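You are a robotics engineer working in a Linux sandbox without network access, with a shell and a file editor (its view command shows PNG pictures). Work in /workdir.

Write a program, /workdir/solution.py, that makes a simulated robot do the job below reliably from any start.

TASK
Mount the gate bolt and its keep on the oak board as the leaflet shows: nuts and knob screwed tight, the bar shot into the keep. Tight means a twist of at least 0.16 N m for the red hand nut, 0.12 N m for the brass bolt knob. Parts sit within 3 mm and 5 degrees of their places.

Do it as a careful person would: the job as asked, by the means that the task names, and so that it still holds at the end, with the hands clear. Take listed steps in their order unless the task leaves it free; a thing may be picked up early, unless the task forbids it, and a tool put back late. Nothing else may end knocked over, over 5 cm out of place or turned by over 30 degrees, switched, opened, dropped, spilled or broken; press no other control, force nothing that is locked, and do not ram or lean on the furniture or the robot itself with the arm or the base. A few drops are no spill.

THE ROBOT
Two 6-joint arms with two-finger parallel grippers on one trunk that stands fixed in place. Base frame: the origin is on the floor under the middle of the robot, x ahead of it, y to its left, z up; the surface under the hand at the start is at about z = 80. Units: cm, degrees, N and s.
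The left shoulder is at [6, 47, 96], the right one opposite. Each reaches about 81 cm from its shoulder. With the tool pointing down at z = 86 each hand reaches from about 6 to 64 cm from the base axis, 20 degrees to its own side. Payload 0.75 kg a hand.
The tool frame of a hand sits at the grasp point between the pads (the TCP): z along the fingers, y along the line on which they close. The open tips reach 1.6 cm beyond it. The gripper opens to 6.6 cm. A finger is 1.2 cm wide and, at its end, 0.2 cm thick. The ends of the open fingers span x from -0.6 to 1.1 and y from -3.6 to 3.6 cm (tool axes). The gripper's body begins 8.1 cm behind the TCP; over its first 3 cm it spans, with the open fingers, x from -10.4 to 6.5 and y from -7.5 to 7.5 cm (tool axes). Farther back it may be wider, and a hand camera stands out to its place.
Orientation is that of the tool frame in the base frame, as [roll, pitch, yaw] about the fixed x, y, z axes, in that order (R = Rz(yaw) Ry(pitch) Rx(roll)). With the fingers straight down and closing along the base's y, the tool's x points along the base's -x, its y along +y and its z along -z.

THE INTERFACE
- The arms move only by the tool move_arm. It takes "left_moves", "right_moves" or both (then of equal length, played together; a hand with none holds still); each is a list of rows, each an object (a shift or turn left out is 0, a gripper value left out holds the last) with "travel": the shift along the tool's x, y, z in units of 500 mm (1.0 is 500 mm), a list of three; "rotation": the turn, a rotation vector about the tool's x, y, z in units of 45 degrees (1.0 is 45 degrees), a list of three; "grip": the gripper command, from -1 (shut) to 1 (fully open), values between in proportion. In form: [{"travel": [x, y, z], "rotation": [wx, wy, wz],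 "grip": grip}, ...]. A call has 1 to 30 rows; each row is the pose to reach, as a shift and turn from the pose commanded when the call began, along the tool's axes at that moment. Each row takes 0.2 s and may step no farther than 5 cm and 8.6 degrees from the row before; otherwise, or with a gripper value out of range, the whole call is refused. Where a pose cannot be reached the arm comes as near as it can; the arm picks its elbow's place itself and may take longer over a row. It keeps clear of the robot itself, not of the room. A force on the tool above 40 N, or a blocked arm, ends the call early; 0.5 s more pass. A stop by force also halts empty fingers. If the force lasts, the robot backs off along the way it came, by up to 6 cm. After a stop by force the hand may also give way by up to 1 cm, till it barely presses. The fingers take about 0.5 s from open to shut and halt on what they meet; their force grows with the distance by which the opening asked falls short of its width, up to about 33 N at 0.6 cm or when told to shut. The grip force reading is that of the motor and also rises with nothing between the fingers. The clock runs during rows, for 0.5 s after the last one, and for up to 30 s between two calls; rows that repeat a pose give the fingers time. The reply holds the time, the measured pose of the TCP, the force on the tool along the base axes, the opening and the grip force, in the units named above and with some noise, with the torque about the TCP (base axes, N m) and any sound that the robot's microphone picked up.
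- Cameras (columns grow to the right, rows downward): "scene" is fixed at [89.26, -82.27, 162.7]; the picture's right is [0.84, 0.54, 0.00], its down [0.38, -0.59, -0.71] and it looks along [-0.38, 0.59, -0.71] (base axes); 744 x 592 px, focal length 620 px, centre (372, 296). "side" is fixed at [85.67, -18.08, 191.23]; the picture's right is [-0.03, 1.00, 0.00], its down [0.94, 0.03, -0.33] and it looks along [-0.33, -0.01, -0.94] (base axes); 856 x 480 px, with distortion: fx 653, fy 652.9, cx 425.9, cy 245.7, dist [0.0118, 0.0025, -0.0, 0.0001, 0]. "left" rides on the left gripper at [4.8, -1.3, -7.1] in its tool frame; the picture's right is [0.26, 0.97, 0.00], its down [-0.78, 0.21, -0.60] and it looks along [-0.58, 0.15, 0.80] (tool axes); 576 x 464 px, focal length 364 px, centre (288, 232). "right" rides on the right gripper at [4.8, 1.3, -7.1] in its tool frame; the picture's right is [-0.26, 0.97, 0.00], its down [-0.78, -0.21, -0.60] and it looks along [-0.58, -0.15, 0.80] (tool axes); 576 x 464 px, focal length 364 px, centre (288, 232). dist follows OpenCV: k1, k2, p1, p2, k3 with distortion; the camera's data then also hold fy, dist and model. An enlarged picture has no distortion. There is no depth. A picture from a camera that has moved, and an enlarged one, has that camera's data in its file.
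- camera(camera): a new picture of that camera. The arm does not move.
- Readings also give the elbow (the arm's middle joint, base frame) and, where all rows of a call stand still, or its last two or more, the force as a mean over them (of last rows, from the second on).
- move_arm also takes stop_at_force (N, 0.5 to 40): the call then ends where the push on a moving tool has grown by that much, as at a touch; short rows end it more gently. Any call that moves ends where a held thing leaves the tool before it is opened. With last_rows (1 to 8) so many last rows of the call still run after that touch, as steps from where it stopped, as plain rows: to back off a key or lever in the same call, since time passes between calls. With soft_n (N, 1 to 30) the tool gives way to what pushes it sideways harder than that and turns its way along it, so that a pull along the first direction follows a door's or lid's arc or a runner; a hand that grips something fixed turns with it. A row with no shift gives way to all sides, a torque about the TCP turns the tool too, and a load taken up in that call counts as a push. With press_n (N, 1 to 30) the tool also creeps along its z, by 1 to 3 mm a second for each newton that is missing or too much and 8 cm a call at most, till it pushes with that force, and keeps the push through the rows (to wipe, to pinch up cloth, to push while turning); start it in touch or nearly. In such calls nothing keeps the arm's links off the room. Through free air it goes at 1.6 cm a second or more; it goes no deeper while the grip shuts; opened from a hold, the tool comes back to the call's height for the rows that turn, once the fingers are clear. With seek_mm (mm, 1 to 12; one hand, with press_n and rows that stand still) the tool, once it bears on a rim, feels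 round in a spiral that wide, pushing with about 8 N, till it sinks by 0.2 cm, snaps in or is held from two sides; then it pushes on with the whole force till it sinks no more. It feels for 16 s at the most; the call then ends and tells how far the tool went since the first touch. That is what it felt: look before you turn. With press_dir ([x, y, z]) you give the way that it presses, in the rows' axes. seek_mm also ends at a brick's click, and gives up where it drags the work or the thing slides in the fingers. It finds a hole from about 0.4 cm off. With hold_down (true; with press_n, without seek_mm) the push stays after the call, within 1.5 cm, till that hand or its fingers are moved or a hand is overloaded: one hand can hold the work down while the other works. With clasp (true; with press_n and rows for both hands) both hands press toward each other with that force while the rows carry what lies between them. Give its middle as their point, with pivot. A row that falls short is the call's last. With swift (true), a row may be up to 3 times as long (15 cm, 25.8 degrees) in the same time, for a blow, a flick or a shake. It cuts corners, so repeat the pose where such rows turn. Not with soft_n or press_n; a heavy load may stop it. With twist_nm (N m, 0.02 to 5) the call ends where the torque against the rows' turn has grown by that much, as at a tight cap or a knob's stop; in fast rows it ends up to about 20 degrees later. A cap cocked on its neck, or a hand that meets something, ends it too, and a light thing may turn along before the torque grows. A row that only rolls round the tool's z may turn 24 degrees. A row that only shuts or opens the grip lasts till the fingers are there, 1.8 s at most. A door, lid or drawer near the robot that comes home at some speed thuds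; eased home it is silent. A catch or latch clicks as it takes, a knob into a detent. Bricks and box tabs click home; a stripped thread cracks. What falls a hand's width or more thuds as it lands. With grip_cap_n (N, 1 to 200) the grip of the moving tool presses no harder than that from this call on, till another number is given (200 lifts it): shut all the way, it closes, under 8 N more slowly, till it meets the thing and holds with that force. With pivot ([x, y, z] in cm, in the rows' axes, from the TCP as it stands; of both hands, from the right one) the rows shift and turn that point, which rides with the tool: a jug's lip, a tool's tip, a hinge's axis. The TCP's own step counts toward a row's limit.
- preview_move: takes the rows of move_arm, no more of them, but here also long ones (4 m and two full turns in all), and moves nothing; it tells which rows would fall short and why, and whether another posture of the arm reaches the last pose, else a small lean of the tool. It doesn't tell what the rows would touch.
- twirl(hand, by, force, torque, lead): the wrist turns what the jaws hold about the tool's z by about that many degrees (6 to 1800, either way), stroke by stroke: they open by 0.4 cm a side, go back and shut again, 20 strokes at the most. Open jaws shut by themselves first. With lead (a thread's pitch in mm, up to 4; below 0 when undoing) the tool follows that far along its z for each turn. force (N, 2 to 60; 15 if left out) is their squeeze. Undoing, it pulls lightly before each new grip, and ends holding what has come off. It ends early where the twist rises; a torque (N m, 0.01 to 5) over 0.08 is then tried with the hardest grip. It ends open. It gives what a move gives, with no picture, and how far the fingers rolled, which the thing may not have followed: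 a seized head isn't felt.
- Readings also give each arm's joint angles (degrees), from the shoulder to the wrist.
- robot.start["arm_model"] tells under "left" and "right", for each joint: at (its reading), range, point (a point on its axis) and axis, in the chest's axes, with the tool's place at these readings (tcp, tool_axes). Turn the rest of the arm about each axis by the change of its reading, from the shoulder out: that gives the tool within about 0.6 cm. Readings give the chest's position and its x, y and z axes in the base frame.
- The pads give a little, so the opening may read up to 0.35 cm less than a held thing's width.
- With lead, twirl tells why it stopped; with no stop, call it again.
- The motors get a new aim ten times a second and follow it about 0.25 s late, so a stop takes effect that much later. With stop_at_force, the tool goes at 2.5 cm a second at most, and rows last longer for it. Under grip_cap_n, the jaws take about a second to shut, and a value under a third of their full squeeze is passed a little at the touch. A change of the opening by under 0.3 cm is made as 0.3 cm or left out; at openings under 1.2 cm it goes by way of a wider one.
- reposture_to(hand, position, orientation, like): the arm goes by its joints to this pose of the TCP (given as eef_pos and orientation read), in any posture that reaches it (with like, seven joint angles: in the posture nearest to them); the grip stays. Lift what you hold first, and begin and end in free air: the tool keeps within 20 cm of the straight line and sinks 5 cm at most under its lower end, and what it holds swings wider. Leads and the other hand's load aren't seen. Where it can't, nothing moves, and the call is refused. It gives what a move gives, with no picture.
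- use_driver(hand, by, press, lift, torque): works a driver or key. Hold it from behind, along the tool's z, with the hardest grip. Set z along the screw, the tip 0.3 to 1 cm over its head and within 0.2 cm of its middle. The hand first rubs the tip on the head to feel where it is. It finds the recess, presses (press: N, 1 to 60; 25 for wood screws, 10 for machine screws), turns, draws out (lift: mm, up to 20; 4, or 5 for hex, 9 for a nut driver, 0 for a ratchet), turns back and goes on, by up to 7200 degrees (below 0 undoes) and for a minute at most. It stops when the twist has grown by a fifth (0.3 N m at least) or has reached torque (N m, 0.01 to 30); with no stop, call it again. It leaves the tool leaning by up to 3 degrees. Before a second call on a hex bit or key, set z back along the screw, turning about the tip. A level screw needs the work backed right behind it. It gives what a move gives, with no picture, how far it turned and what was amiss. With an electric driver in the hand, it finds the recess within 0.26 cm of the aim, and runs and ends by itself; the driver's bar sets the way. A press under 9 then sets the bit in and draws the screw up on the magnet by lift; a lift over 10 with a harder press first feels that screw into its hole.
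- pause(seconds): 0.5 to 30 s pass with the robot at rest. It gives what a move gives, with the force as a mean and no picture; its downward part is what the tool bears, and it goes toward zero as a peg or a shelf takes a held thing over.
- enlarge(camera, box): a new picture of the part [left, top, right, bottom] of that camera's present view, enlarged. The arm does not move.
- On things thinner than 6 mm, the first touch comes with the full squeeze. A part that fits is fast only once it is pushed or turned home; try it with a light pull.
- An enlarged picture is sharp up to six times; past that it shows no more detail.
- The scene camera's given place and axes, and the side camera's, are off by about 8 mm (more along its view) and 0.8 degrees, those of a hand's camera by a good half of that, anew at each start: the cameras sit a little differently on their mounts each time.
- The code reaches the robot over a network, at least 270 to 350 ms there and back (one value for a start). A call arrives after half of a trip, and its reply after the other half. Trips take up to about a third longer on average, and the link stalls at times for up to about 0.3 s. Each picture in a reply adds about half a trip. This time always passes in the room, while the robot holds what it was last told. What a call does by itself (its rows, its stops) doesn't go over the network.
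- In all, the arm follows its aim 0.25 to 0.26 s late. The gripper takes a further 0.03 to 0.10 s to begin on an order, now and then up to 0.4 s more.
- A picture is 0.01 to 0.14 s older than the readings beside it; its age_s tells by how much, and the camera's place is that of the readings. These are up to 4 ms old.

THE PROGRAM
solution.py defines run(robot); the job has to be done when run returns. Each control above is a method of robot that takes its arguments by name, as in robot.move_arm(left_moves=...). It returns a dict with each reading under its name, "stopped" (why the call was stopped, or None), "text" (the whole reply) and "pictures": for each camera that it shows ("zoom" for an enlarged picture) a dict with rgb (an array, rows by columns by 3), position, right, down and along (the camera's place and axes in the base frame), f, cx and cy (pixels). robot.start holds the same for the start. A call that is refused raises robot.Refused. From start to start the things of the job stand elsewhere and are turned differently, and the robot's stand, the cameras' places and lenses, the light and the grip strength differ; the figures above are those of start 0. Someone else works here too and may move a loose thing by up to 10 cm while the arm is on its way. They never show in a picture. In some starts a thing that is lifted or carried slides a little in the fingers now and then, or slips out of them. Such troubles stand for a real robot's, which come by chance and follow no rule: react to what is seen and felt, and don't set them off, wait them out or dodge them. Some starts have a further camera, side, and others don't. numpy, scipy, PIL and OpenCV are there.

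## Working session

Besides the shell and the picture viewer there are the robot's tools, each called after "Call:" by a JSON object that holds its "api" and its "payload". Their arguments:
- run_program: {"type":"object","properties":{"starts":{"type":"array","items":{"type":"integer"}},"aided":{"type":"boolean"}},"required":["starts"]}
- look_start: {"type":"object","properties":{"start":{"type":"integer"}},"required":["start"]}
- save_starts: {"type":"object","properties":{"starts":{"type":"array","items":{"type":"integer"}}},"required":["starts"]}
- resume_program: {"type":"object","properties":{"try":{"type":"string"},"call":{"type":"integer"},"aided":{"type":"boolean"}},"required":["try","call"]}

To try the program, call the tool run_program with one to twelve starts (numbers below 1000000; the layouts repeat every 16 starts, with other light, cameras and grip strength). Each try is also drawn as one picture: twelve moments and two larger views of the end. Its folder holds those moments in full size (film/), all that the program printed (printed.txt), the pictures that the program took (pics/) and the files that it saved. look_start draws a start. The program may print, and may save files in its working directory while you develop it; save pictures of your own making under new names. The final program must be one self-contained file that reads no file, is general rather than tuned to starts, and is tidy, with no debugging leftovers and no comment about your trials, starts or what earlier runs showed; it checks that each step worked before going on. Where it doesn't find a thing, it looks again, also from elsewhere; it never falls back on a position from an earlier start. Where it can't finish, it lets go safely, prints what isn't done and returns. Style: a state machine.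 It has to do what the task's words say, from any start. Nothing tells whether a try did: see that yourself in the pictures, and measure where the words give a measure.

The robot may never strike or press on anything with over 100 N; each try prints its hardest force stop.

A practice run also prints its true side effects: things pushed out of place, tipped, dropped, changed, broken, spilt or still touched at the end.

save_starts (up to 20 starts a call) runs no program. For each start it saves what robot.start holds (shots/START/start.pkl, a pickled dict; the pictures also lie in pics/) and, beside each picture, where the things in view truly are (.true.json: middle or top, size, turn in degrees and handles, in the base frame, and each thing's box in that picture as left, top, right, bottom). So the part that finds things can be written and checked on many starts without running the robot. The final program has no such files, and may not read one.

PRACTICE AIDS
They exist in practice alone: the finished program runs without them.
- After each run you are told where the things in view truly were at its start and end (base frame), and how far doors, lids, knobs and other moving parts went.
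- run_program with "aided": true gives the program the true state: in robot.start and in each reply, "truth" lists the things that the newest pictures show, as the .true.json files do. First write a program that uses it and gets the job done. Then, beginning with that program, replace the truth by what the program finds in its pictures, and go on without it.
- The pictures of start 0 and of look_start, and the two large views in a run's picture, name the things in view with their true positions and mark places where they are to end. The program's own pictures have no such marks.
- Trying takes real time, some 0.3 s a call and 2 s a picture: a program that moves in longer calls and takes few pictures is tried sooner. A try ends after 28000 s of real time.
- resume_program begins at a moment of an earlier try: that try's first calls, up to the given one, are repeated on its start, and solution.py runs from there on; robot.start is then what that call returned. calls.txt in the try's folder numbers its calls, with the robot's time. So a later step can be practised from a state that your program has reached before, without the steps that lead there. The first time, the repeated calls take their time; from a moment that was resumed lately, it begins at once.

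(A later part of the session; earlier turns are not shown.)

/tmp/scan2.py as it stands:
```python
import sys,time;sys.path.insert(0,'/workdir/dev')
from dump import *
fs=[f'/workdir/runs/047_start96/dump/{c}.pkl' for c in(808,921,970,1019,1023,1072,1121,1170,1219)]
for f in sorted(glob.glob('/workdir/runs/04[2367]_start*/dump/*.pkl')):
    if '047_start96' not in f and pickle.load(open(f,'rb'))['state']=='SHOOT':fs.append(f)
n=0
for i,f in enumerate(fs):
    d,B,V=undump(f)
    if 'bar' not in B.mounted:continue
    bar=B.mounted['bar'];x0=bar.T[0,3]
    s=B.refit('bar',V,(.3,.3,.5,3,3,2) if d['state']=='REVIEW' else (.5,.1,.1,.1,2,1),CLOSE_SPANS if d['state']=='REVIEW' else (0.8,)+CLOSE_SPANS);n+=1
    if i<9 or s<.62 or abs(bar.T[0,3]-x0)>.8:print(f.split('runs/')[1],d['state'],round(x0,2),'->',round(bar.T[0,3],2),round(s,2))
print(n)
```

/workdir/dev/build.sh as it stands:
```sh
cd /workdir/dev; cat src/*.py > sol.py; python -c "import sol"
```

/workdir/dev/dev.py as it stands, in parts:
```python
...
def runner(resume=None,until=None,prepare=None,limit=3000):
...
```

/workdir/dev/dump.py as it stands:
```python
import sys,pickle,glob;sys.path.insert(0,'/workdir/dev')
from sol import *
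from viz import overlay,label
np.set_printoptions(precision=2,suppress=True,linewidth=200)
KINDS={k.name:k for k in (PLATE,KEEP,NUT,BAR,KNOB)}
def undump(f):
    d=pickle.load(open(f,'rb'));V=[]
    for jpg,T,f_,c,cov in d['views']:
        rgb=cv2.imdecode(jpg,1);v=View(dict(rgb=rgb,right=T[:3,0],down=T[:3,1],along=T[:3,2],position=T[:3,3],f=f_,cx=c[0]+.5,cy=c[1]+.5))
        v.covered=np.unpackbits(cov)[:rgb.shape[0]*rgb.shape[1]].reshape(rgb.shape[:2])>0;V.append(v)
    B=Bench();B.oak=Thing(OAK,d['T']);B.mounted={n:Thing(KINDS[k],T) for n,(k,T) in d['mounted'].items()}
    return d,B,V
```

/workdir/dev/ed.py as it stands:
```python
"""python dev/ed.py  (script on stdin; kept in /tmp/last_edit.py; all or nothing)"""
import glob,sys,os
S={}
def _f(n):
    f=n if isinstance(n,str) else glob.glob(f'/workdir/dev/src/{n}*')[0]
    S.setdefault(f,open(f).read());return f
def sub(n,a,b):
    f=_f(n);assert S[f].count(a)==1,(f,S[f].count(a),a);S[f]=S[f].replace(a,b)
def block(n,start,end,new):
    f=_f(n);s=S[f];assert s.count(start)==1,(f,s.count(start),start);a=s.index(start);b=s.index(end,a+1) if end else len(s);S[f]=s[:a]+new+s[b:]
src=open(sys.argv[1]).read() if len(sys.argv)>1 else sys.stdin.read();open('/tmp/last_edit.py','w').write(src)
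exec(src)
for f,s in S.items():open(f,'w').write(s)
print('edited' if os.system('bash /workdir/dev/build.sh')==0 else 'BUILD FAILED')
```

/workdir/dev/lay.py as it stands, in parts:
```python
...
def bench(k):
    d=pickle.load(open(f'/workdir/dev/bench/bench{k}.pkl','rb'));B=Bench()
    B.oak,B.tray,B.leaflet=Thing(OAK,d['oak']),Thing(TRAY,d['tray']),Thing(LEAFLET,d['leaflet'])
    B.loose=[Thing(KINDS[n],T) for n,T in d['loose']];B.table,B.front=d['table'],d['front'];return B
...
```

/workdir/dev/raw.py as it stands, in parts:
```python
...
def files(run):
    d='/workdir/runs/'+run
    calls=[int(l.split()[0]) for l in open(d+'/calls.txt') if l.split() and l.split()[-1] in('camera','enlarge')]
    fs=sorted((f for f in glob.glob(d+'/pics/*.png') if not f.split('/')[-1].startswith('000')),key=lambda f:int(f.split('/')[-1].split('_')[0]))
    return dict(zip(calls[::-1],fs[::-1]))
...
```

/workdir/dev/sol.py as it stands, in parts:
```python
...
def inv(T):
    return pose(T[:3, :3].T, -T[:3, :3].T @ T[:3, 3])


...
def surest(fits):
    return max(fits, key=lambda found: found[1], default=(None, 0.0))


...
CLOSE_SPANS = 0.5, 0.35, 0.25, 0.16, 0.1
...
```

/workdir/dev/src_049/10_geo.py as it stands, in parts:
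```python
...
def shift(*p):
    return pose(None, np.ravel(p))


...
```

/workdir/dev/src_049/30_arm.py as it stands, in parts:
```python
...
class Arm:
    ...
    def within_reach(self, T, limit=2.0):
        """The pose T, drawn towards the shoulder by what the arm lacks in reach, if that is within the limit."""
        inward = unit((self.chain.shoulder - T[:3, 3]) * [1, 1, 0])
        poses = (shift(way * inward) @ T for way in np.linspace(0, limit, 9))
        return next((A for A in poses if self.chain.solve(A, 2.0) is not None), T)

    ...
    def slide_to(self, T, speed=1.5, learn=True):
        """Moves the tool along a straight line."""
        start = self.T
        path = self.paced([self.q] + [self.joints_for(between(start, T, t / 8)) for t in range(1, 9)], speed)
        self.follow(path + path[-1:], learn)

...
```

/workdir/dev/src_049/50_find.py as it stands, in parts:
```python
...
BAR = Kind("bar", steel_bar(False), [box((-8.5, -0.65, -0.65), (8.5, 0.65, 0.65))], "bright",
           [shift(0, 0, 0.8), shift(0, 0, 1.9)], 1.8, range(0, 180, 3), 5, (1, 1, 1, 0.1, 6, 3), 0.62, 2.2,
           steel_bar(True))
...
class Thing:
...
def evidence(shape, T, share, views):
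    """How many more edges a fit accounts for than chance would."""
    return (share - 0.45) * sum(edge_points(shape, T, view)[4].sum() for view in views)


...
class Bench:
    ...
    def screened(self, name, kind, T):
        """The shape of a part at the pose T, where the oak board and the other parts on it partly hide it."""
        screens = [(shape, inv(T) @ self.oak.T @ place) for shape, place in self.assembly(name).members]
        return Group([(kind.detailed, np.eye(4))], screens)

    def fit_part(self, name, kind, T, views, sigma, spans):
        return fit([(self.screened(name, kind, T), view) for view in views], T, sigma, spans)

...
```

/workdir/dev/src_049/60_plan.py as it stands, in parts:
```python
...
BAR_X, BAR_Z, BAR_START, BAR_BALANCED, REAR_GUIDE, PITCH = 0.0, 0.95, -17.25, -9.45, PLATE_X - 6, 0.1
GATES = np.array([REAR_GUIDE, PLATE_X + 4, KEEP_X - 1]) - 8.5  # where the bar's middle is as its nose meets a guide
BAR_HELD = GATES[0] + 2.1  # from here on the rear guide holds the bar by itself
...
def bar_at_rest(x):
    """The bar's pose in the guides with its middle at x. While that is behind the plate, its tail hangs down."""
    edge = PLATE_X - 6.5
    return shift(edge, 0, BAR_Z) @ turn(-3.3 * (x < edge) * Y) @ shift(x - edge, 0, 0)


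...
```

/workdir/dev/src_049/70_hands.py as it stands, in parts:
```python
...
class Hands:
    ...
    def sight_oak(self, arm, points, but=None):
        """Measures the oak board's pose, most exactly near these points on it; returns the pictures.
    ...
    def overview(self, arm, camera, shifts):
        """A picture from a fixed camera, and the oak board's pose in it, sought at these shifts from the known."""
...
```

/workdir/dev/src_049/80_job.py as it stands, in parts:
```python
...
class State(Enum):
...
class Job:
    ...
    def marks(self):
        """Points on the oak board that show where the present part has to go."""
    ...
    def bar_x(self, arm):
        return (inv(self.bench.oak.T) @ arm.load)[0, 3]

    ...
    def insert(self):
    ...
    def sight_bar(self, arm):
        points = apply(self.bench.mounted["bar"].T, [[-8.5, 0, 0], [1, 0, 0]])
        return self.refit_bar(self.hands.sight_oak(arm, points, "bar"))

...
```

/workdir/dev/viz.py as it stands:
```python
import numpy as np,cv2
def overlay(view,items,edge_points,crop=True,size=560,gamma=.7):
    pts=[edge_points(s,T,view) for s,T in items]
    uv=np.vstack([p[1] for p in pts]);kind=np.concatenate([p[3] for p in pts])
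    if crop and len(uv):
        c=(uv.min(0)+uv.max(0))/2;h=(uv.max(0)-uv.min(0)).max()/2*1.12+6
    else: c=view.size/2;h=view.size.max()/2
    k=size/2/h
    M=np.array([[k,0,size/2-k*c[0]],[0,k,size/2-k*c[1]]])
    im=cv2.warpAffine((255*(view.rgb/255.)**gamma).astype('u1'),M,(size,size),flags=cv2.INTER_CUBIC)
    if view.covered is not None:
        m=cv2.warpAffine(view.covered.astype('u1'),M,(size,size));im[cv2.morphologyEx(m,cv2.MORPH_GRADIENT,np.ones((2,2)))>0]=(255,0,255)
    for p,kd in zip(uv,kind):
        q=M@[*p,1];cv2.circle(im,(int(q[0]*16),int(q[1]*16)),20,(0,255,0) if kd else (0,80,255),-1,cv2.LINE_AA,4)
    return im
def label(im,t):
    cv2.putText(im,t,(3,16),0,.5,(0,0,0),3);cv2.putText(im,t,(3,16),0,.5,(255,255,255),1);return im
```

```bash
cd /workdir; python dev/ed.py <<'E'
sub(50,'''        if part.kind is BAR and share < BAR.sure:  # it may lie elsewhere along the guides
            starts = (self.oak.T @ bar_at_rest(x) for x in np.arange(BAR_HELD, BAR_X + 2))
            fits = [(T, share)] + [self.fit_part(name, BAR, start, views, sigma, spans) for start in starts]
            T, share = max(fits, key=lambda found: evidence(self.screened(name, BAR, found[0]), *found, views))
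''','''        if part.kind is BAR:  # it may lie elsewhere along the guides, and their own edges can pass for its edges
            starts = [self.oak.T @ bar_at_rest(x) for x in np.arange(BAR_HELD, BAR_X + 1) if share < BAR.sure]
            fits = [(T, share)] + [self.fit_part(name, BAR, start, views, sigma, spans) for start in starts]
            weights = [evidence(self.screened(name, BAR, T), T, share, views) for T, share in fits]
            T, share = fits[np.argmax(weights)] if max(weights) > 18 else (T, 0.0)
''')
sub(80,'''        x = self.sight_bar(arm)
        if x < BAR_X - 0.5:
''','''        expected, x = x, self.sight_bar(arm)
        if abs(x - expected) > 1.5:
            return State.SHOOT
        if x < BAR_X - 0.5:
''')
sub(80,'''        bench.mounted["bar"] = Thing(BAR, bar_at_rest(x))
        if arm.width > 0.5:
            arm.slide_to(shift(min(0, BAR_START - 1 - x) * bench.oak.T[:3, 0]) @ arm.T, 0.4)
            self.hands.sight_oak(arm, self.marks(), "bar")
        if self.bar_x(arm) < GATES[0]:
''','''        if x < GATES[0] - 0.2:
            return
        bench.mounted["bar"] = Thing(BAR, bar_at_rest(x))
        if arm.width > 0.5:
            back = shift(min(0, BAR_START - 1 - x) * bench.oak.T[:3, 0]) @ arm.T
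            arm.slide_to(arm.within_reach(back, 1.0), 0.4)
            self.hands.track_oak(arm, self.marks())
        if self.bar_x(arm) < GATES[0]:
''')
sub(70,'''    def close_in(self, arm, T, grip, force=200):''','''    def track_oak(self, arm, marks):
        """Finds the oak board anew while the held bar hides much of it from the hand's camera."""
        if self.watcher:
            with contextlib.suppress(Setback):
                self.bench.oak.T = self.overview(arm, self.watcher, ((0, 0), (-1.2, 0)))[1]
                return
        self.sight_oak(arm, marks, "bar")

    def close_in(self, arm, T, grip, force=200):''')
E
python dev/lint.py; python /tmp/scan2.py; cat > solution.py <<'E'
import sys;sys.path.insert(0,'/workdir/dev')
from dev import *
run=runner(until=lambda j:j.step.kind is BAR and (j.state in(State.SHOOT,State.RECOVER)), limit=2200)
E
```

```text
edited
047_start96/dump/808.pkl SHOOT -7.55 -> -7.79 0.81
047_start96/dump/921.pkl SHOOT -7.8 -> -2.23 0.69
047_start96/dump/970.pkl REVIEW -7.8 -> -2.13 0.87
047_start96/dump/1019.pkl REVIEW -7.8 -> -2.42 0.82
047_start96/dump/1023.pkl SHOOT -7.88 -> -2.4 0.63
047_start96/dump/1072.pkl REVIEW -7.88 -> -2.17 0.74
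047_start96/dump/1121.pkl REVIEW -7.88 -> -2.12 0.86
047_start96/dump/1170.pkl REVIEW -7.88 -> -2.36 0.81
047_start96/dump/1219.pkl REVIEW -7.88 -> -2.16 0.73
042_start76/dump/984.pkl SHOOT -7.59 -> -8.41 0.76
105
```

Call:
{"api": "run_program", "payload": {"starts": [118]}}

```text
start 118: the program ran to its end; ended at 1743 s after 910 calls; force stops 0; side effects: none; picture: runs/050_start118/film.png
truly, at the start (base frame, cm): bolt plate middle [46.0, 28.7, 82.4], turned 21.0 degrees; bolt keep middle [34.0, 2.9, 81.9], turned -33.0 degrees; square steel bar middle [35.8, 20.8, 82.3], turned -87.0 degrees; red hand nut middle [40.5, 9.9, 82.3], turned 57.0 degrees; red hand nut middle [59.2, 15.1, 81.4], turned 137.0 degrees; red hand nut middle [53.4, -1.0, 81.4], turned 12.0 degrees; brass bolt knob middle [55.1, 8.6, 81.2], turned 84.0 degrees; oak sample board middle [45.0, -15.0, 82.4], turned -90.0 degrees; gate bolt parts board middle [41.1, 14.1, 80.9], turned -87.0 degrees; twenty-two millimetre spanner middle [58.8, -3.9, 80.4], turned -88.0 degrees
truly, at the end (base frame, cm): bolt plate middle [44.6, -13.3, 84.6], turned 90.0 degrees; bolt keep middle [44.6, -21.9, 84.6], turned 90.0 degrees; square steel bar middle [44.6, -8.0, 84.5], turned 90.0 degrees; red hand nut middle [46.5, -12.3, 85.3], turned -92.0 degrees; red hand nut middle [42.6, -14.3, 85.3], turned -61.0 degrees; red hand nut middle [42.6, -22.0, 85.3], turned 25.0 degrees; brass bolt knob middle [55.1, 8.6, 81.2], turned 84.0 degrees; oak sample board middle [44.6, -15.3, 82.4], turned -90.0 degrees; twenty-two millimetre spanner middle [58.8, -3.9, 80.4], turned -88.0 degrees; gate bolt parts board middle [41.1, 14.1, 80.9], turned -87.0 degrees;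 small padlock shackle middle [74.6, -13.2, 85.2], slid to 0.8 (shut 0.0, open 0.8); twenty-four millimetre spanner middle [59.6, -31.5, 80.5], turned 91.0 degrees; small padlock middle [74.6, -13.2, 81.6], turned 145.0 degrees; blue padlock shackle middle [67.5, 22.5, 80.6], slid to 0.95 (shut 0.0, open 0.9); seventeen millimetre spanner middle [82.1, -4.3, 80.3], turned -109.0 degrees; blue padlock middle [71.3, 24.2, 80.9], turned -65.0 degrees
truly, parts that move: small padlock shackle slides from 0 (shut) to 8 (open) mm: 8 at the start, 8 to 8 on the way, 8 at the end; blue padlock shackle slides from 0 (shut) to 9 (open) mm: 9.5 at the start, 9.5 to 9.5 on the way, 9.5 at the end; vice jaw slides from 0 (shut) to 80 (open) mm: -0 at the start, -0 to -0 on the way, -0 at the end; vice screw bar turns from 0 (shut) to 200 (open) degrees: -0 at the start, -0 to -0 on the way, -0 at the end; green padlock shackle slides from 0 (shut) to 8 (open) mm: 8 at the start, 8 to 8 on the way, 8 at the end; big padlock shackle slides from 0 (shut) to 11 (open) mm: 10.5 at the start, 10.5 to 10.5 on the way, 10.5 at the end
end 1743s todo 2 cpu 122 rss 301
```

```bash
cd /workdir; cp dev/solution_049.py solution.py; grep -n "===== INSERT" runs/050_start118/trace.txt; sed -n '/===== INSERT/,$p' runs/050_start118/trace.txt | cut -c1-200 | sed -E 's/ z\[-?0\. -?0\. 1\. ?\]//g; s/share //g' | head -90
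```

```text
476:[886 1694s] ===== INSERT bar cpu 115
[886 1694s] ===== INSERT bar cpu 115
[888 1704s] travel left to [38.1  -2.94 90.59] lean 27 miss [-0.04 -0.18  0.  ] q [ 52.  37.  68.  20.  54. -46.]
[890 1704s] sight_oak 0.71 d[ 0.05 -0.05  0.06] [ 0.78 -0.38 -1.17] [ 45.28 -14.89  83.67] z[-0.  0.  1.] yaw-90.0
[892 1709s] sight_held 0.84 d[ 0.01  0.   -0.01] [-0.19 -0.04  0.34] w1.25 nominal [-0.77  0.    1.99]
[894 1712s] sight_held 0.77 d[ 0.01  0.01 -0.  ] [-0.18 -0.07  0.33] w1.25 nominal [-0.77  0.01  2.  ]
[895 1712s] choose_watcher 0.69 d[-2.02 -1.4  -0.02] [ 0.01 -0.01 -0.  ] scene [0.12, 0.16, 0.19, 0.22, 0.23, 0.69, 0.69, 0.69, 0.69]
[897 1717s] watch_bar 0.68 d[-0.    0.   -0.02] [ 0.01 -0.01 -0.  ] | 0.62 d[ 0.    0.37 -0.  ] [-0.    0.   -0.41] [0.62, 0.36, 0.62] rel [-17.07   0.49   1.06] z[-0.  0.  1.] yaw-0.3
[898 1720s] settle 0.009 miss [-0.01 -0.07  0.   -0.01 -0.65  0.32]
[900 1723s] watch_bar 0.69 d[-1.2  -0.   -0.02] [ 0.01 -0.01 -0.  ] | 0.64 d[-0.01  0.04  0.01] [-0.   -0.    0.24] [0.64, 0.62, 0.62] rel [-15.41  -0.06   1.08] z[ 0. -0.  1.] yaw0.4
[900 1723s] feed None gate -16.50 x -15.41
[902 1727s] watch_bar 0.69 d[ 0.    0.   -0.02] [ 0.01 -0.01 -0.01] | 0.64 d[ 0.   -0.01  0.  ] [-0.   -0.   -0.05] [0.64, 0.58, 0.57] rel [-13.47  -0.01   1.11] yaw0.1
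[904 1731s] watch_bar 0.70 d[-0.    0.   -0.02] [ 0.01 -0.01 -0.01] | 0.48 d[-0.    0.11  0.  ] [-0.   -0.   -0.18] [0.48, 0.21, 0.45] rel [-11.33   0.01   1.1 ] z[ 0. -0.  1.] yaw-0.1
[906 1734s] watch_bar 0.70 d[-0.    0.   -0.02] [ 0.01 -0.01 -0.01] | 0.50 d[ 0.    0.13 -0.  ] [-0.   0.  -0.3] [0.5, 0.25, 0.45] rel [-9.4   0.    1.13] z[0.01 0.   1.  ] yaw-0.0
[908 1738s] watch_bar 0.69 d[-1.2   0.   -0.02] [ 0.01 -0.01 -0.01] | 0.57 d[-0.    0.45 -0.  ] [-0.    0.    0.15] [0.56, 0.57, 0.55] rel [-7.58 -0.    1.09] z[0.02 0.   1.  ] yaw0.2
```

```bash
cd /workdir; python dev/ed.py <<'E'
sub(70,'''        T, share = surest(self.bench.fit_part("bar", BAR, arm.load @ shift(aside * Y), [view], sigma, CLOSE_SPANS[1:])
                          for aside in (0, -0.4, 0.4))
        if share > 0.45:
''','''
        def bar_from(*asides):
            starts = (arm.load @ shift(aside * Y) for aside in asides)
            return surest(self.bench.fit_part("bar", BAR, start, [view], sigma, CLOSE_SPANS[1:]) for start in starts)

        T, share = bar_from(0, -0.4, 0.4)
        if share < 0.45 and (inv(oak.T) @ arm.load)[0, 3] < GATES[0] + 0.9:  # no guide holds it in line as yet
            wide = bar_from(-1.2, -0.8, 0.8, 1.2)
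            T, share = wide if wide[1] > 0.52 else (T, share)
        if share > 0.45:
''')
E
python dev/lint.py; cp dev/sol.py solution.py; cp dev/sol.py dev/solution_051.py; rm -rf dev/src_051; cp -r dev/src dev/src_051; sed -n '/def watch_bar/,/def close_in/p' solution.py; python -c "import solution; print('ok')"; grep -n "open(\|np.load\|pickle\|sys.path" solution.py
```

```text
edited
    def watch_bar(self, arm):
        """Sets the oak board's pose by the bar in the hand, as the fixed camera shows the two.
        The bar's ends are mostly hidden, so along its length the arm's readings count."""
        if not self.watcher:
            return
        oak, sigma = self.bench.oak, (0.01, 0.3, 0.01, 0.01, 0.01, 0.5)
        view, seen = self.overview(arm, self.watcher, ((0, 0), (1.2, 0)))
        oak.T = seen

        def bar_from(*asides):
            starts = (arm.load @ shift(aside * Y) for aside in asides)
            return surest(self.bench.fit_part("bar", BAR, start, [view], sigma, CLOSE_SPANS[1:]) for start in starts)

        T, share = bar_from(0, -0.4, 0.4)
        if share < 0.45 and (inv(oak.T) @ arm.load)[0, 3] < GATES[0] + 0.9:  # no guide holds it in line as yet
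            wide = bar_from(-1.2, -0.8, 0.8, 1.2)
            T, share = wide if wide[1] > 0.52 else (T, share)
        if share > 0.45:
            D = inv(arm.load) @ flat(T, arm.load)
            oak.T = flat(arm.load @ inv(pose(D[:3, :3], D[1, 3] * Y)) @ inv(arm.load) @ seen, seen)
        if (inv(oak.T) @ arm.load)[0, 3] > GATES[0] + 0.9:  # the guide holds the two in line
            oak.T = oak.T @ shift(0, -apply(inv(arm.load) @ oak.T, [REAR_GUIDE + 1, 0, BAR_Z])[1], 0)
        self.fixed[self.watcher].T = oak.T @ inv(seen) @ view.T

    def track_oak(self, arm, marks):
        """Finds the oak board anew while the held bar hides much of it from the hand's camera."""
        if self.watcher:
            with contextlib.suppress(Setback):
                self.bench.oak.T = self.overview(arm, self.watcher, ((0, 0), (-1.2, 0)))[1]
                return
        self.sight_oak(arm, marks, "bar")

    def close_in(self, arm, T, grip, force=200):
ok
```

Call:
{"api": "run_program", "payload": {"starts": [122,123,124,125,126,127]}}

```text
start 122: the program ran to its end; ended at 2135 s after 1008 calls; force stops 0; side effects: none; picture: runs/051_start122/film.png
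truly, at the start (base frame, cm): bolt plate middle [36.2, 30.9, 82.2], turned 27.0 degrees; bolt keep middle [50.1, 3.2, 81.5], turned -113.0 degrees; square steel bar middle [27.0, 22.5, 82.3], turned -90.0 degrees; red hand nut middle [37.7, 11.6, 82.3], turned 109.0 degrees; red hand nut middle [54.1, 14.8, 81.4], turned 117.0 degrees; red hand nut middle [22.6, 25.8, 81.4], turned -85.0 degrees; brass bolt knob middle [44.3, 9.0, 81.2], turned 147.0 degrees; oak sample board middle [35.0, -15.0, 82.4], turned -90.0 degrees; twenty-two millimetre spanner middle [52.3, -0.9, 80.4], turned -92.0 degrees; gate bolt parts board middle [32.0, 15.5, 80.9], turned -90.0 degrees; small padlock shackle middle [64.6, -13.2, 85.2], slid to 0.8 (shut 0.0, open 0.8); twenty-four millimetre spanner middle [49.6, -31.5, 80.5], turned 91.0 degrees; small padlock middle [64.6, -13.2, 81.6], turned 145.0 degrees; blue padlock shackle middle [57.5, 22.5, 80.6], slid to 0.95 (shut 0.0, open 0.9); seventeen millimetre spanner middle [72.1, -4.3, 80.3], turned -109.0 degrees
truly, at the end (base frame, cm): bolt plate middle [34.2, -13.6, 84.6], turned 89.0 degrees; bolt keep middle [34.1, -22.3, 84.6], turned -91.0 degrees; square steel bar middle [34.1, -15.6, 84.5], turned 89.0 degrees; red hand nut middle [36.1, -12.7, 85.3], turned -69.0 degrees; red hand nut middle [32.1, -22.4, 85.3], turned -84.0 degrees; red hand nut middle [32.1, -14.7, 85.3], turned 115.0 degrees; brass bolt knob middle [34.1, -15.6, 86.9], turned 162.0 degrees; gate bolt leaflet middle [32.7, -52.5, 93.3], turned -94.0 degrees; oak sample board middle [34.1, -15.7, 82.4], turned -90.0 degrees; gate bolt parts board middle [32.0, 15.5, 80.9], turned -90.0 degrees
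truly, parts that move: small padlock shackle slides from 0 (shut) to 8 (open) mm: 8 at the start, 8 to 8 on the way, 8 at the end; blue padlock shackle slides from 0 (shut) to 9 (open) mm: 9.5 at the start, 9.5 to 9.5 on the way, 9.5 at the end; big padlock shackle slides from 0 (shut) to 11 (open) mm: 10.5 at the start, 10.5 to 10.5 on the way, 10.5 at the end; vice jaw slides from 0 (shut) to 80 (open) mm: -0 at the start, -0 to -0 on the way, -0 at the end; vice screw bar turns from 0 (shut) to 200 (open) degrees: -0 at the start, -0 to -0 on the way, -0 at the end
bolt plate: done
keep: done
nut 1: done
nut 2: done
nut 3: done
bar: done
knob, pick: the left arm stopped in row 7 (left hand): the held thing left the tool; the commanded pose is now the measured one
knob: done

start 123: the program ran to its end; ended at 2626 s after 1329 calls; force stops 0; side effects: none; picture: runs/051_start123/film.png
truly, at the start (base frame, cm): bolt plate middle [41.5, 26.4, 82.2], turned 79.0 degrees; bolt keep middle [27.6, 7.3, 81.7], turned 130.0 degrees; square steel bar middle [26.7, 24.3, 80.6], turned 96.0 degrees; red hand nut middle [35.5, 14.8, 82.3], turned -171.0 degrees; red hand nut middle [58.4, 9.7, 81.4], turned -116.0 degrees; red hand nut middle [53.1, -3.1, 82.1], turned 68.0 degrees; brass bolt knob middle [48.6, 8.9, 81.2], turned -31.0 degrees; gate bolt parts board middle [37.0, 10.5, 80.9], turned -90.0 degrees; oak sample board middle [40.0, -20.0, 82.4], turned -90.0 degrees; twenty-two millimetre spanner middle [53.8, -8.9, 80.4], turned -88.0 degrees; blue padlock shackle middle [62.5, 17.5, 80.6], slid to 0.95 (shut 0.0, open 0.9); small padlock shackle middle [69.6, -18.2, 85.2], slid to 0.8 (shut 0.0, open 0.8); small padlock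 middle [69.6, -18.2, 81.6], turned 145.0 degrees; blue padlock middle [66.3, 19.2, 80.9], turned -65.0 degrees; twenty-four millimetre spanner middle [54.6, -36.5, 80.5], turned 91.0 degrees
truly, at the end (base frame, cm): bolt plate middle [39.8, -18.0, 84.6], turned -94.0 degrees; bolt keep middle [39.2, -26.7, 84.6], turned 87.0 degrees; square steel bar middle [26.7, 24.3, 80.6], turned 96.0 degrees; red hand nut middle [37.2, -26.6, 85.3], turned -106.0 degrees; red hand nut middle [41.8, -17.2, 85.3], turned 74.0 degrees; red hand nut middle [37.7, -18.9, 85.3], turned -116.0 degrees; brass bolt knob middle [48.6, 8.9, 81.2], turned -31.0 degrees; oak sample board middle [39.6, -20.1, 82.4], turned -94.0 degrees; gate bolt parts board middle [37.0, 10.4, 80.9], turned -90.0 degrees
truly, parts that move: blue padlock shackle slides from 0 (shut) to 9 (open) mm: 9.5 at the start, 9.5 to 9.5 on the way, 9.5 at the end; small padlock shackle slides from 0 (shut) to 8 (open) mm: 8 at the start, 8 to 8 on the way, 8 at the end; big padlock shackle slides from 0 (shut) to 11 (open) mm: 10.5 at the start, 10.5 to 10.5 on the way, 10.5 at the end; vice jaw slides from 0 (shut) to 80 (open) mm: -0 at the start, -0 to -0 on the way, -0 at the end; vice screw bar turns from 0 (shut) to 200 (open) degrees: -0 at the start, -0 to -0 on the way, -0 at the end
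bolt plate: done
keep: done
nut 1, pick: the nut is not where it was
nut 1: done
nut 2: done
nut 3: done
bar, plan: the bar is out of reach
bar, plan: the bar is out of reach
bar, plan: the bar is out of reach
bar, plan: the bar is out of reach
bar, plan: the bar is out of reach
bar, plan: the bar is out of reach
bar, plan: no headway
bar, plan: the bar is out of reach
not done: bar, knob

start 124: the program ran to its end; ended at 2201 s after 1066 calls; force stops 0; side effects: none; picture: runs/051_start124/film.png
truly, at the start (base frame, cm): bolt plate middle [54.4, 22.5, 81.5], turned -76.0 degrees; bolt keep middle [34.7, -4.7, 81.0], turned -179.0 degrees; square steel bar middle [53.7, 3.3, 80.6], turned 92.0 degrees; red hand nut middle [40.8, 22.4, 82.3], turned -77.0 degrees; red hand nut middle [31.7, 30.5, 81.4], turned 176.0 degrees; red hand nut middle [39.3, 27.1, 82.3], turned 121.0 degrees; brass bolt knob middle [31.5, 17.7, 81.2], turned -169.0 degrees; oak sample board middle [45.0, -10.0, 82.4], turned -90.0 degrees; gate bolt parts board middle [42.0, 20.5, 80.9], turned -90.0 degrees; twenty-two millimetre spanner middle [58.8, 1.1, 80.4], turned -88.0 degrees; blue padlock shackle middle [67.5, 27.5, 80.6], slid to 0.95 (shut 0.0, open 0.9)
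truly, at the end (base frame, cm): bolt plate middle [45.7, -7.8, 84.6], turned 88.0 degrees; bolt keep middle [45.4, -16.4, 84.6], turned -92.0 degrees; square steel bar middle [45.6, -9.8, 84.5], turned 88.0 degrees; red hand nut middle [47.6, -6.8, 85.3], turned 81.0 degrees; red hand nut middle [43.4, -16.4, 85.3], turned 93.0 degrees; red hand nut middle [43.6, -8.7, 85.3], turned 37.0 degrees; brass bolt knob middle [45.6, -9.8, 86.9], turned -124.0 degrees; gate bolt leaflet middle [42.1, -44.0, 93.3], turned -94.0 degrees; gate bolt parts board middle [42.0, 20.5, 80.9], turned -90.0 degrees
truly, parts that move: blue padlock shackle slides from 0 (shut) to 9 (open) mm: 9.5 at the start, 9.5 to 9.5 on the way, 9.5 at the end; small padlock shackle slides from 0 (shut) to 8 (open) mm: 8 at the start, 8 to 8 on the way, 8 at the end; big padlock shackle slides from 0 (shut) to 11 (open) mm: 10.5 at the start, 10.5 to 10.5 on the way, 10.5 at the end
bolt plate: done
keep: done
nut 1: done
nut 2: done
nut 3: done
bar: done
knob, pick: the left arm stopped in row 7 (left hand): the held thing left the tool; the commanded pose is now the measured one
knob, plan: the knob is out of reach
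knob: done

start 125: the program ran to its end; ended at 1870 s after 925 calls; force stops 0; side effects: none; picture: runs/051_start125/film.png
truly, at the start (base frame, cm): bolt plate middle [50.6, 19.0, 82.4], turned 95.0 degrees; bolt keep middle [37.0, -7.1, 81.9], turned -136.0 degrees; square steel bar middle [35.6, 22.6, 81.5], turned 68.0 degrees; red hand nut middle [42.6, 6.5, 82.3], turned 7.0 degrees; red hand nut middle [42.6, -9.1, 82.3], turned 89.0 degrees; red hand nut middle [30.8, -1.8, 81.4], turned -3.0 degrees; brass bolt knob middle [34.5, 4.5, 81.2], turned 20.0 degrees; gate bolt parts board middle [44.0, 7.3, 80.9], turned -90.0 degrees; oak sample board middle [45.0, -25.0, 82.4], turned -90.0 degrees; twenty-two millimetre spanner middle [58.8, -13.9, 80.4], turned -88.0 degrees; blue padlock shackle middle [67.5, 12.5, 80.6], slid to 0.95 (shut 0.0, open 0.9); twenty-four millimetre spanner middle [59.6, -41.5, 80.5], turned 91.0 degrees; blue padlock middle [71.3, 14.2, 80.9], turned -65.0 degrees
truly, at the end (base frame, cm): bolt plate middle [44.1, -22.8, 84.6], turned -91.0 degrees; bolt keep middle [44.0, -31.5, 84.6], turned -91.0 degrees; square steel bar middle [44.1, -24.9, 84.5], turned -91.0 degrees; red hand nut middle [42.0, -31.5, 85.3], turned 145.0 degrees; red hand nut middle [42.1, -23.8, 85.3], turned -80.0 degrees; red hand nut middle [46.2, -21.9, 85.3], turned 126.0 degrees; brass bolt knob middle [44.1, -24.9, 86.9], turned -51.0 degrees; oak sample board middle [44.1, -24.8, 82.4], turned -91.0 degrees
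truly, parts that move: blue padlock shackle slides from 0 (shut) to 9 (open) mm: 9.5 at the start, 9.5 to 9.5 on the way, 9.5 at the end; small padlock shackle slides from 0 (shut) to 8 (open) mm: 8 at the start, 8 to 8 on the way, 8 at the end; vice jaw slides from 0 (shut) to 80 (open) mm: -0 at the start, -0 to -0 on the way, -0 at the end; vice screw bar turns from 0 (shut) to 200 (open) degrees: -0 at the start, -0 to -0 on the way, -0 at the end; big padlock shackle slides from 0 (shut) to 11 (open) mm: 10.5 at the start, 10.5 to 10.5 on the way, 10.5 at the end
bolt plate: done
keep: done
nut 1: done
nut 2: done
nut 3: done
bar: done
knob: done

start 126: the program ran to its end; ended at 2282 s after 1047 calls; force stops 0; side effects: none; picture: runs/051_start126/film.png
truly, at the start (base frame, cm): bolt plate middle [48.4, 21.7, 81.8], turned 152.0 degrees; bolt keep middle [58.1, -13.1, 81.4], turned -35.0 degrees; square steel bar middle [49.6, 1.9, 81.5], turned 91.0 degrees; red hand nut middle [42.8, 1.3, 82.3], turned -112.0 degrees; red hand nut middle [36.9, 12.6, 82.3], turned 26.0 degrees; red hand nut middle [58.6, -1.6, 81.4], turned -147.0 degrees; brass bolt knob middle [32.0, -9.3, 81.4], turned -178.0 degrees; gate bolt parts board middle [41.2, 4.1, 80.9], turned -89.0 degrees; oak sample board middle [45.0, -30.0, 82.4], turned -90.0 degrees; twenty-two millimetre spanner middle [60.5, -18.1, 80.4], turned -90.0 degrees; blue padlock shackle middle [67.5, 7.5, 80.6], slid to 0.95 (shut 0.0, open 0.9); blue padlock middle [71.3, 9.2, 80.9], turned -65.0 degrees; blue padlock key middle [73.2, 10.1, 80.9], turned -65.0 degrees
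truly, at the end (base frame, cm): bolt plate middle [43.9, -28.6, 84.6], turned 88.0 degrees; bolt keep middle [43.5, -37.2, 84.6], turned -93.0 degrees; square steel bar middle [43.8, -30.6, 84.5], turned -93.0 degrees; red hand nut middle [41.5, -37.2, 85.3], turned 153.0 degrees; red hand nut middle [45.9, -27.7, 85.3], turned -53.0 degrees; red hand nut middle [41.9, -29.5, 85.3], turned 49.0 degrees; brass bolt knob middle [43.8, -30.6, 86.9], turned -80.0 degrees; oak sample board middle [43.8, -30.6, 82.4], turned -92.0 degrees
truly, parts that move: blue padlock shackle slides from 0 (shut) to 9 (open) mm: 9.5 at the start, 9.5 to 9.5 on the way, 9.5 at the end; small padlock shackle slides from 0 (shut) to 8 (open) mm: 8 at the start, 8 to 8 on the way, 8 at the end; vice jaw slides from 0 (shut) to 80 (open) mm: -0 at the start, -0 to -0 on the way, -0 at the end; vice screw bar turns from 0 (shut) to 200 (open) degrees: -0 at the start, -0 to -0 on the way, -0 at the end; big padlock shackle slides from 0 (shut) to 11 (open) mm: 10.5 at the start, 10.5 to 10.5 on the way, 10.5 at the end
bolt plate, pick: the left arm stopped in row 6 (left hand): the held thing left the tool; the commanded pose is now the measured one
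bolt plate, seat: the right arm stopped in row 6 (right hand): the held thing left the tool; the commanded pose is now the measured one
bolt plate: done
keep: done
nut 1: done
nut 2, pick: the nut is not where it was
nut 2: done
nut 3, pick: the nut is not where it was
nut 3: done
bar: done
knob: done

start 127: the program ran to its end; ended at 1718 s after 788 calls; force stops 0; side effects: none; picture: runs/051_start127/film.png
truly, at the start (base frame, cm): bolt plate middle [41.9, 28.5, 82.6], turned 41.0 degrees; bolt keep middle [32.7, 2.7, 81.9], turned -149.0 degrees; square steel bar middle [29.6, 30.6, 81.5], turned 72.0 degrees; red hand nut middle [40.5, 12.8, 82.3], turned -91.0 degrees; red hand nut middle [59.7, 11.4, 81.4], turned 92.0 degrees; red hand nut middle [43.5, 5.3, 82.3], turned -158.0 degrees; brass bolt knob middle [47.6, 20.1, 81.0], turned 1.0 degrees; oak sample board middle [40.0, -15.0, 82.4], turned -90.0 degrees; gate bolt parts board middle [35.6, 15.3, 80.9], turned -91.0 degrees; twenty-two millimetre spanner middle [53.8, -3.9, 80.4], turned -88.0 degrees; twenty-four millimetre spanner middle [54.6, -31.5, 80.5], turned 91.0 degrees
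truly, at the end (base frame, cm): bolt plate middle [39.3, -12.2, 84.6], turned -92.0 degrees; bolt keep middle [39.0, -20.9, 84.6], turned -92.0 degrees; square steel bar middle [39.2, -14.3, 84.5], turned -92.0 degrees; red hand nut middle [41.3, -11.3, 85.3], turned 124.0 degrees; red hand nut middle [37.0, -20.8, 85.3], turned -137.0 degrees; red hand nut middle [37.2, -13.1, 85.3], turned -27.0 degrees; brass bolt knob middle [39.2, -14.3, 86.9], turned -19.0 degrees; gate bolt parts board middle [35.6, 15.4, 80.9], turned -91.0 degrees; gate bolt leaflet middle [37.2, -57.1, 93.3], turned -90.0 degrees; oak sample board middle [39.2, -14.2, 82.4], turned -92.0 degrees
truly, parts that move: small padlock shackle slides from 0 (shut) to 8 (open) mm: 8 at the start, 8 to 8 on the way, 8 at the end; blue padlock shackle slides from 0 (shut) to 9 (open) mm: 9.5 at the start, 9.5 to 9.5 on the way, 9.5 at the end; big padlock shackle slides from 0 (shut) to 11 (open) mm: 10.5 at the start, 10.5 to 10.5 on the way, 10.5 at the end; vice jaw slides from 0 (shut) to 80 (open) mm: -0 at the start, -0 to -0 on the way, -0 at the end
bolt plate: done
keep: done
nut 1: done
nut 2: done
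nut 3: done
bar: done
knob: done
```

```bash
cd /workdir; python - <<'E'
import sys;sys.path.insert(0,'dev')
from raw import *
F=files('051_start123')
cs=sorted(F)
s=''
for c in cs[-175:]:
    n=F[c].split('/')[-1].split('_')[1][0]
    s+=f'{c}{n} '
print(s[:1500])
E
sed -n '1,110p' dev/src/60_plan.py | sed -n '/^def grips/,/^class Step/p' | head -60
```

```text
782z 784z 786z 789z 799z 802r 803z 806z 807r 808z 813z 816r 817z 819r 820z 824r 825z 837r 838z 856r 857z 871r 872z 891r 892z 901r 902z 910r 911z 920r 921z 932r 933z 952r 953z 963r 964z 985r 986z 997r 998z 1001z 1009r 1011r 1013r 1015r 1017r 1019r 1021r 1023r 1025r 1029l 1031l 1033l 1035l 1037l 1039l 1041l 1043l 1045l 1048z 1056r 1058r 1060r 1062r 1064r 1066r 1068r 1070r 1072r 1075l 1077l 1079l 1081l 1083l 1085l 1087l 1089l 1091l 1094z 1102r 1104r 1106r 1108r 1110r 1112r 1114r 1116r 1118r 1121l 1123l 1125l 1127l 1129l 1131l 1133l 1135l 1137l 1140z 1148r 1150r 1152r 1154r 1156r 1158r 1160r 1162r 1164r 1167l 1169l 1171l 1173l 1175l 1177l 1179l 1181l 1183l 1186z 1194r 1196r 1198r 1200r 1202r 1204r 1206r 1208r 1210r 1213l 1215l 1217l 1219l 1221l 1223l 1225l 1227l 1229l 1232z 1240r 1242r 1244r 1246r 1248r 1250r 1252r 1254r 1256r 1259l 1261l 1263l 1265l 1267l 1269l 1271l 1273l 1275l 1278z 1286r 1288r 1290r 1292r 1294r 1296r 1298r 1300r 1302r 1305l 1307l 1309l 1311l 1313l 1315l 1317l 1319l 1321l 1324z 
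def grips(use, tips, approach, closing, width, opening, cost=0.0, leans=(0, 10, 20, 28, 36), slant=0):
    """Grips with the fingertips at a point, leaning either way about the line on which they close.
    With a slant they meet the part's faces askew, and tip it as they shut."""
    R = np.stack([np.cross(closing, approach), closing, approach], 1)
    return [Grip(pose(R, tips) @ shift(0, 0, -0.3 * np.sin(np.radians(abs(lean))) - width * abs(slant) / 120)
                 @ turn(askew * X) @ turn(lean * Y) @ shift(-PAD), width, opening, use, cost + (lean / 20) ** 2)
            for lean in sorted({sign * lean for lean in leans for sign in (-1, 1)}) for askew in {-slant, slant}]


FAR = 0, 10, 20, 28, 36, 45
REAR_GRIPS = grips(MOUNT, (-4.7, 0, 0.6), -Z, Y, 1.94, 3.6, 0.3)
GRIPS = {
    PLATE: REAR_GRIPS + grips(MOUNT, (0, 0, -0.1), -Z, Y, 5.8, 6.6, 1.2, (0, 10, 20))
    + [grip for x in (-1.5, 1.5) for grip in grips(GIVE, (x, 0, 0.7), Z, Y, 5.8, 6.6, 0, FAR)]
    + [grip for x in (-4.7, 4.7) for use, slant in ((GIVE, 0), (CARRY, 12))
       for grip in grips(use, (x, 0, 0.6), -Z, Y, 1.94, 3.8, 0.4 + slant / 6, FAR, slant)]
    + [grip for x in (-5, 5) for grip in grips(CARRY, (x, 0, 1.0), -Z, X, 2.0, 3.8, 6, FAR[2:], 8)],
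    KEEP: grips(MOUNT, (0, 0, 1.1), -Z, Y, 1.94, 3.8) + grips(CARRY, (0, 0, 0.8), -Z, Y, 1.94, 3.8, 1.5, FAR, 12)
    + grips(CARRY, (0, 0, -0.05), -Z, X, 3.0, 4.6, 2.0) + grips(CARRY, (0, 0, 1.0), -Z, X, 2.0, 3.8, 6, FAR[2:], 8)
    + grips(MOUNT, (0, 0, -0.2), -Z, Y, 5.8, 6.6, 12, (0, 10, 20))
    + grips(GIVE, (0, 0, 0.8), Z, X, 3.0, 4.8, 0, FAR) + grips(GIVE, (0, 0, 0.8), Z, Y, 5.8, 6.6, 2, FAR)
    + [grip for closing in (Z, -Z) for grip in grips(GIVE, (0.4, 0, 1.0), X, closing, 2.0, 3.8, 0, FAR)]
    + [grip for closing in (Y, -Y)
       for grip in grips(GIVE, (0.4, 0, 1.3), rot(15 * Y)[:, 0], closing, 1.94, 3.6, 1, (0, 10))],
    NUT: grips(MOUNT, (0, 0, 2.1), -Z, Y, 2.38, 4.0, leans=(0,))
    + grips(CARRY, (0, 0, 1.9), -Z, Y, 2.38, 4.0, 0.3, FAR[1:])
    + grips(GIVE, (0.4, 0, 0.7), X, Y, 1.3, 3.0, 0, FAR) + grips(GIVE, (0, 0, 1.0), Z, Y, 1.3, 3.0, 0, FAR),
    KNOB: grips(MOUNT, (0, 0, 3.45), -Z, Y, 2.5, 4.1, leans=(7,))[:1]  # leaning so that the camera sees the shank
    + grips(GIVE, (0.4, 0, 1.7), X, Y, 1.1, 3.0, 0, FAR) + grips(GIVE, (0, 0, 2.0), Z, Y, 1.1, 3.0, 1.0),
    BAR: grips(MOUNT, (-1.2, 0, -0.3), -Z, Y, 1.3, 3.2)
    + [grip for x in (-2.2, 2.2) for approach, closing in ((Y, Z), (-Y, Z), (Z, Y))
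       for grip in grips(GIVE, x * X + 0.35 * approach, approach, closing, 1.3, 3.2, leans=(0, 14, 28))]
    + [grip for x in (-4, 0, 4) for approach, closing in ((Y, Z), (-Y, Z), (Z, Y), (-Z, Y))
       for opening, cost, leans, slant in ((3.4, 2 + abs(x) / 2, (0, 20, 34), 12), (2.3, 12, (0, 44), 19))
       for grip in grips(CARRY, x * X + 0.35 * approach, approach, closing, 1.3, opening, cost, leans, slant)],
}
SCREWING = {NUT: GRIPS[NUT][0], KNOB: grips(MOUNT, (0, 0, 3.45), -Z, Y, 2.5, 4.1, leans=(0,))[0]}
BAR_ENDS = grips(CARRY, (-7.6, 0, -0.25), -Z, Y, 1.3, 3.2, leans=(0, 10, 20, 28))
BAR_NUDGES = grips(CARRY, (-9.7, 0, -0.3), -Z, Y, 0.0, 0.0, leans=(0, 10, 20, 28))
ROUND = NUT, KNOB


def as_offered(kind):
    """A round part that is seen end on shows little of its tilt, which the hand that offers it knows better."""
    return replace(kind, sigma=(1, 1, 1, 0.4, 0.4, 0.01)) if kind in ROUND else kind


def spins(kind):
    """The turns that leave a part looking the same."""
    return [turn(a * Z) for a in range(0, 360, 20)] if kind in ROUND else ABOUT


def levelled(kind, T):
    """A round part's pose, put quite upright if it nearly is, or else with its y level."""
    axis = T[:3, 2]
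    if kind not in ROUND:
        return T
    if abs(axis[2]) > 0.97:
        about = shift(0, 0, 2.3)
        return pose(swing(axis, Z * np.sign(axis[2])) @ T[:3, :3], apply(T, about[:3, 3])) @ inv(about)
```

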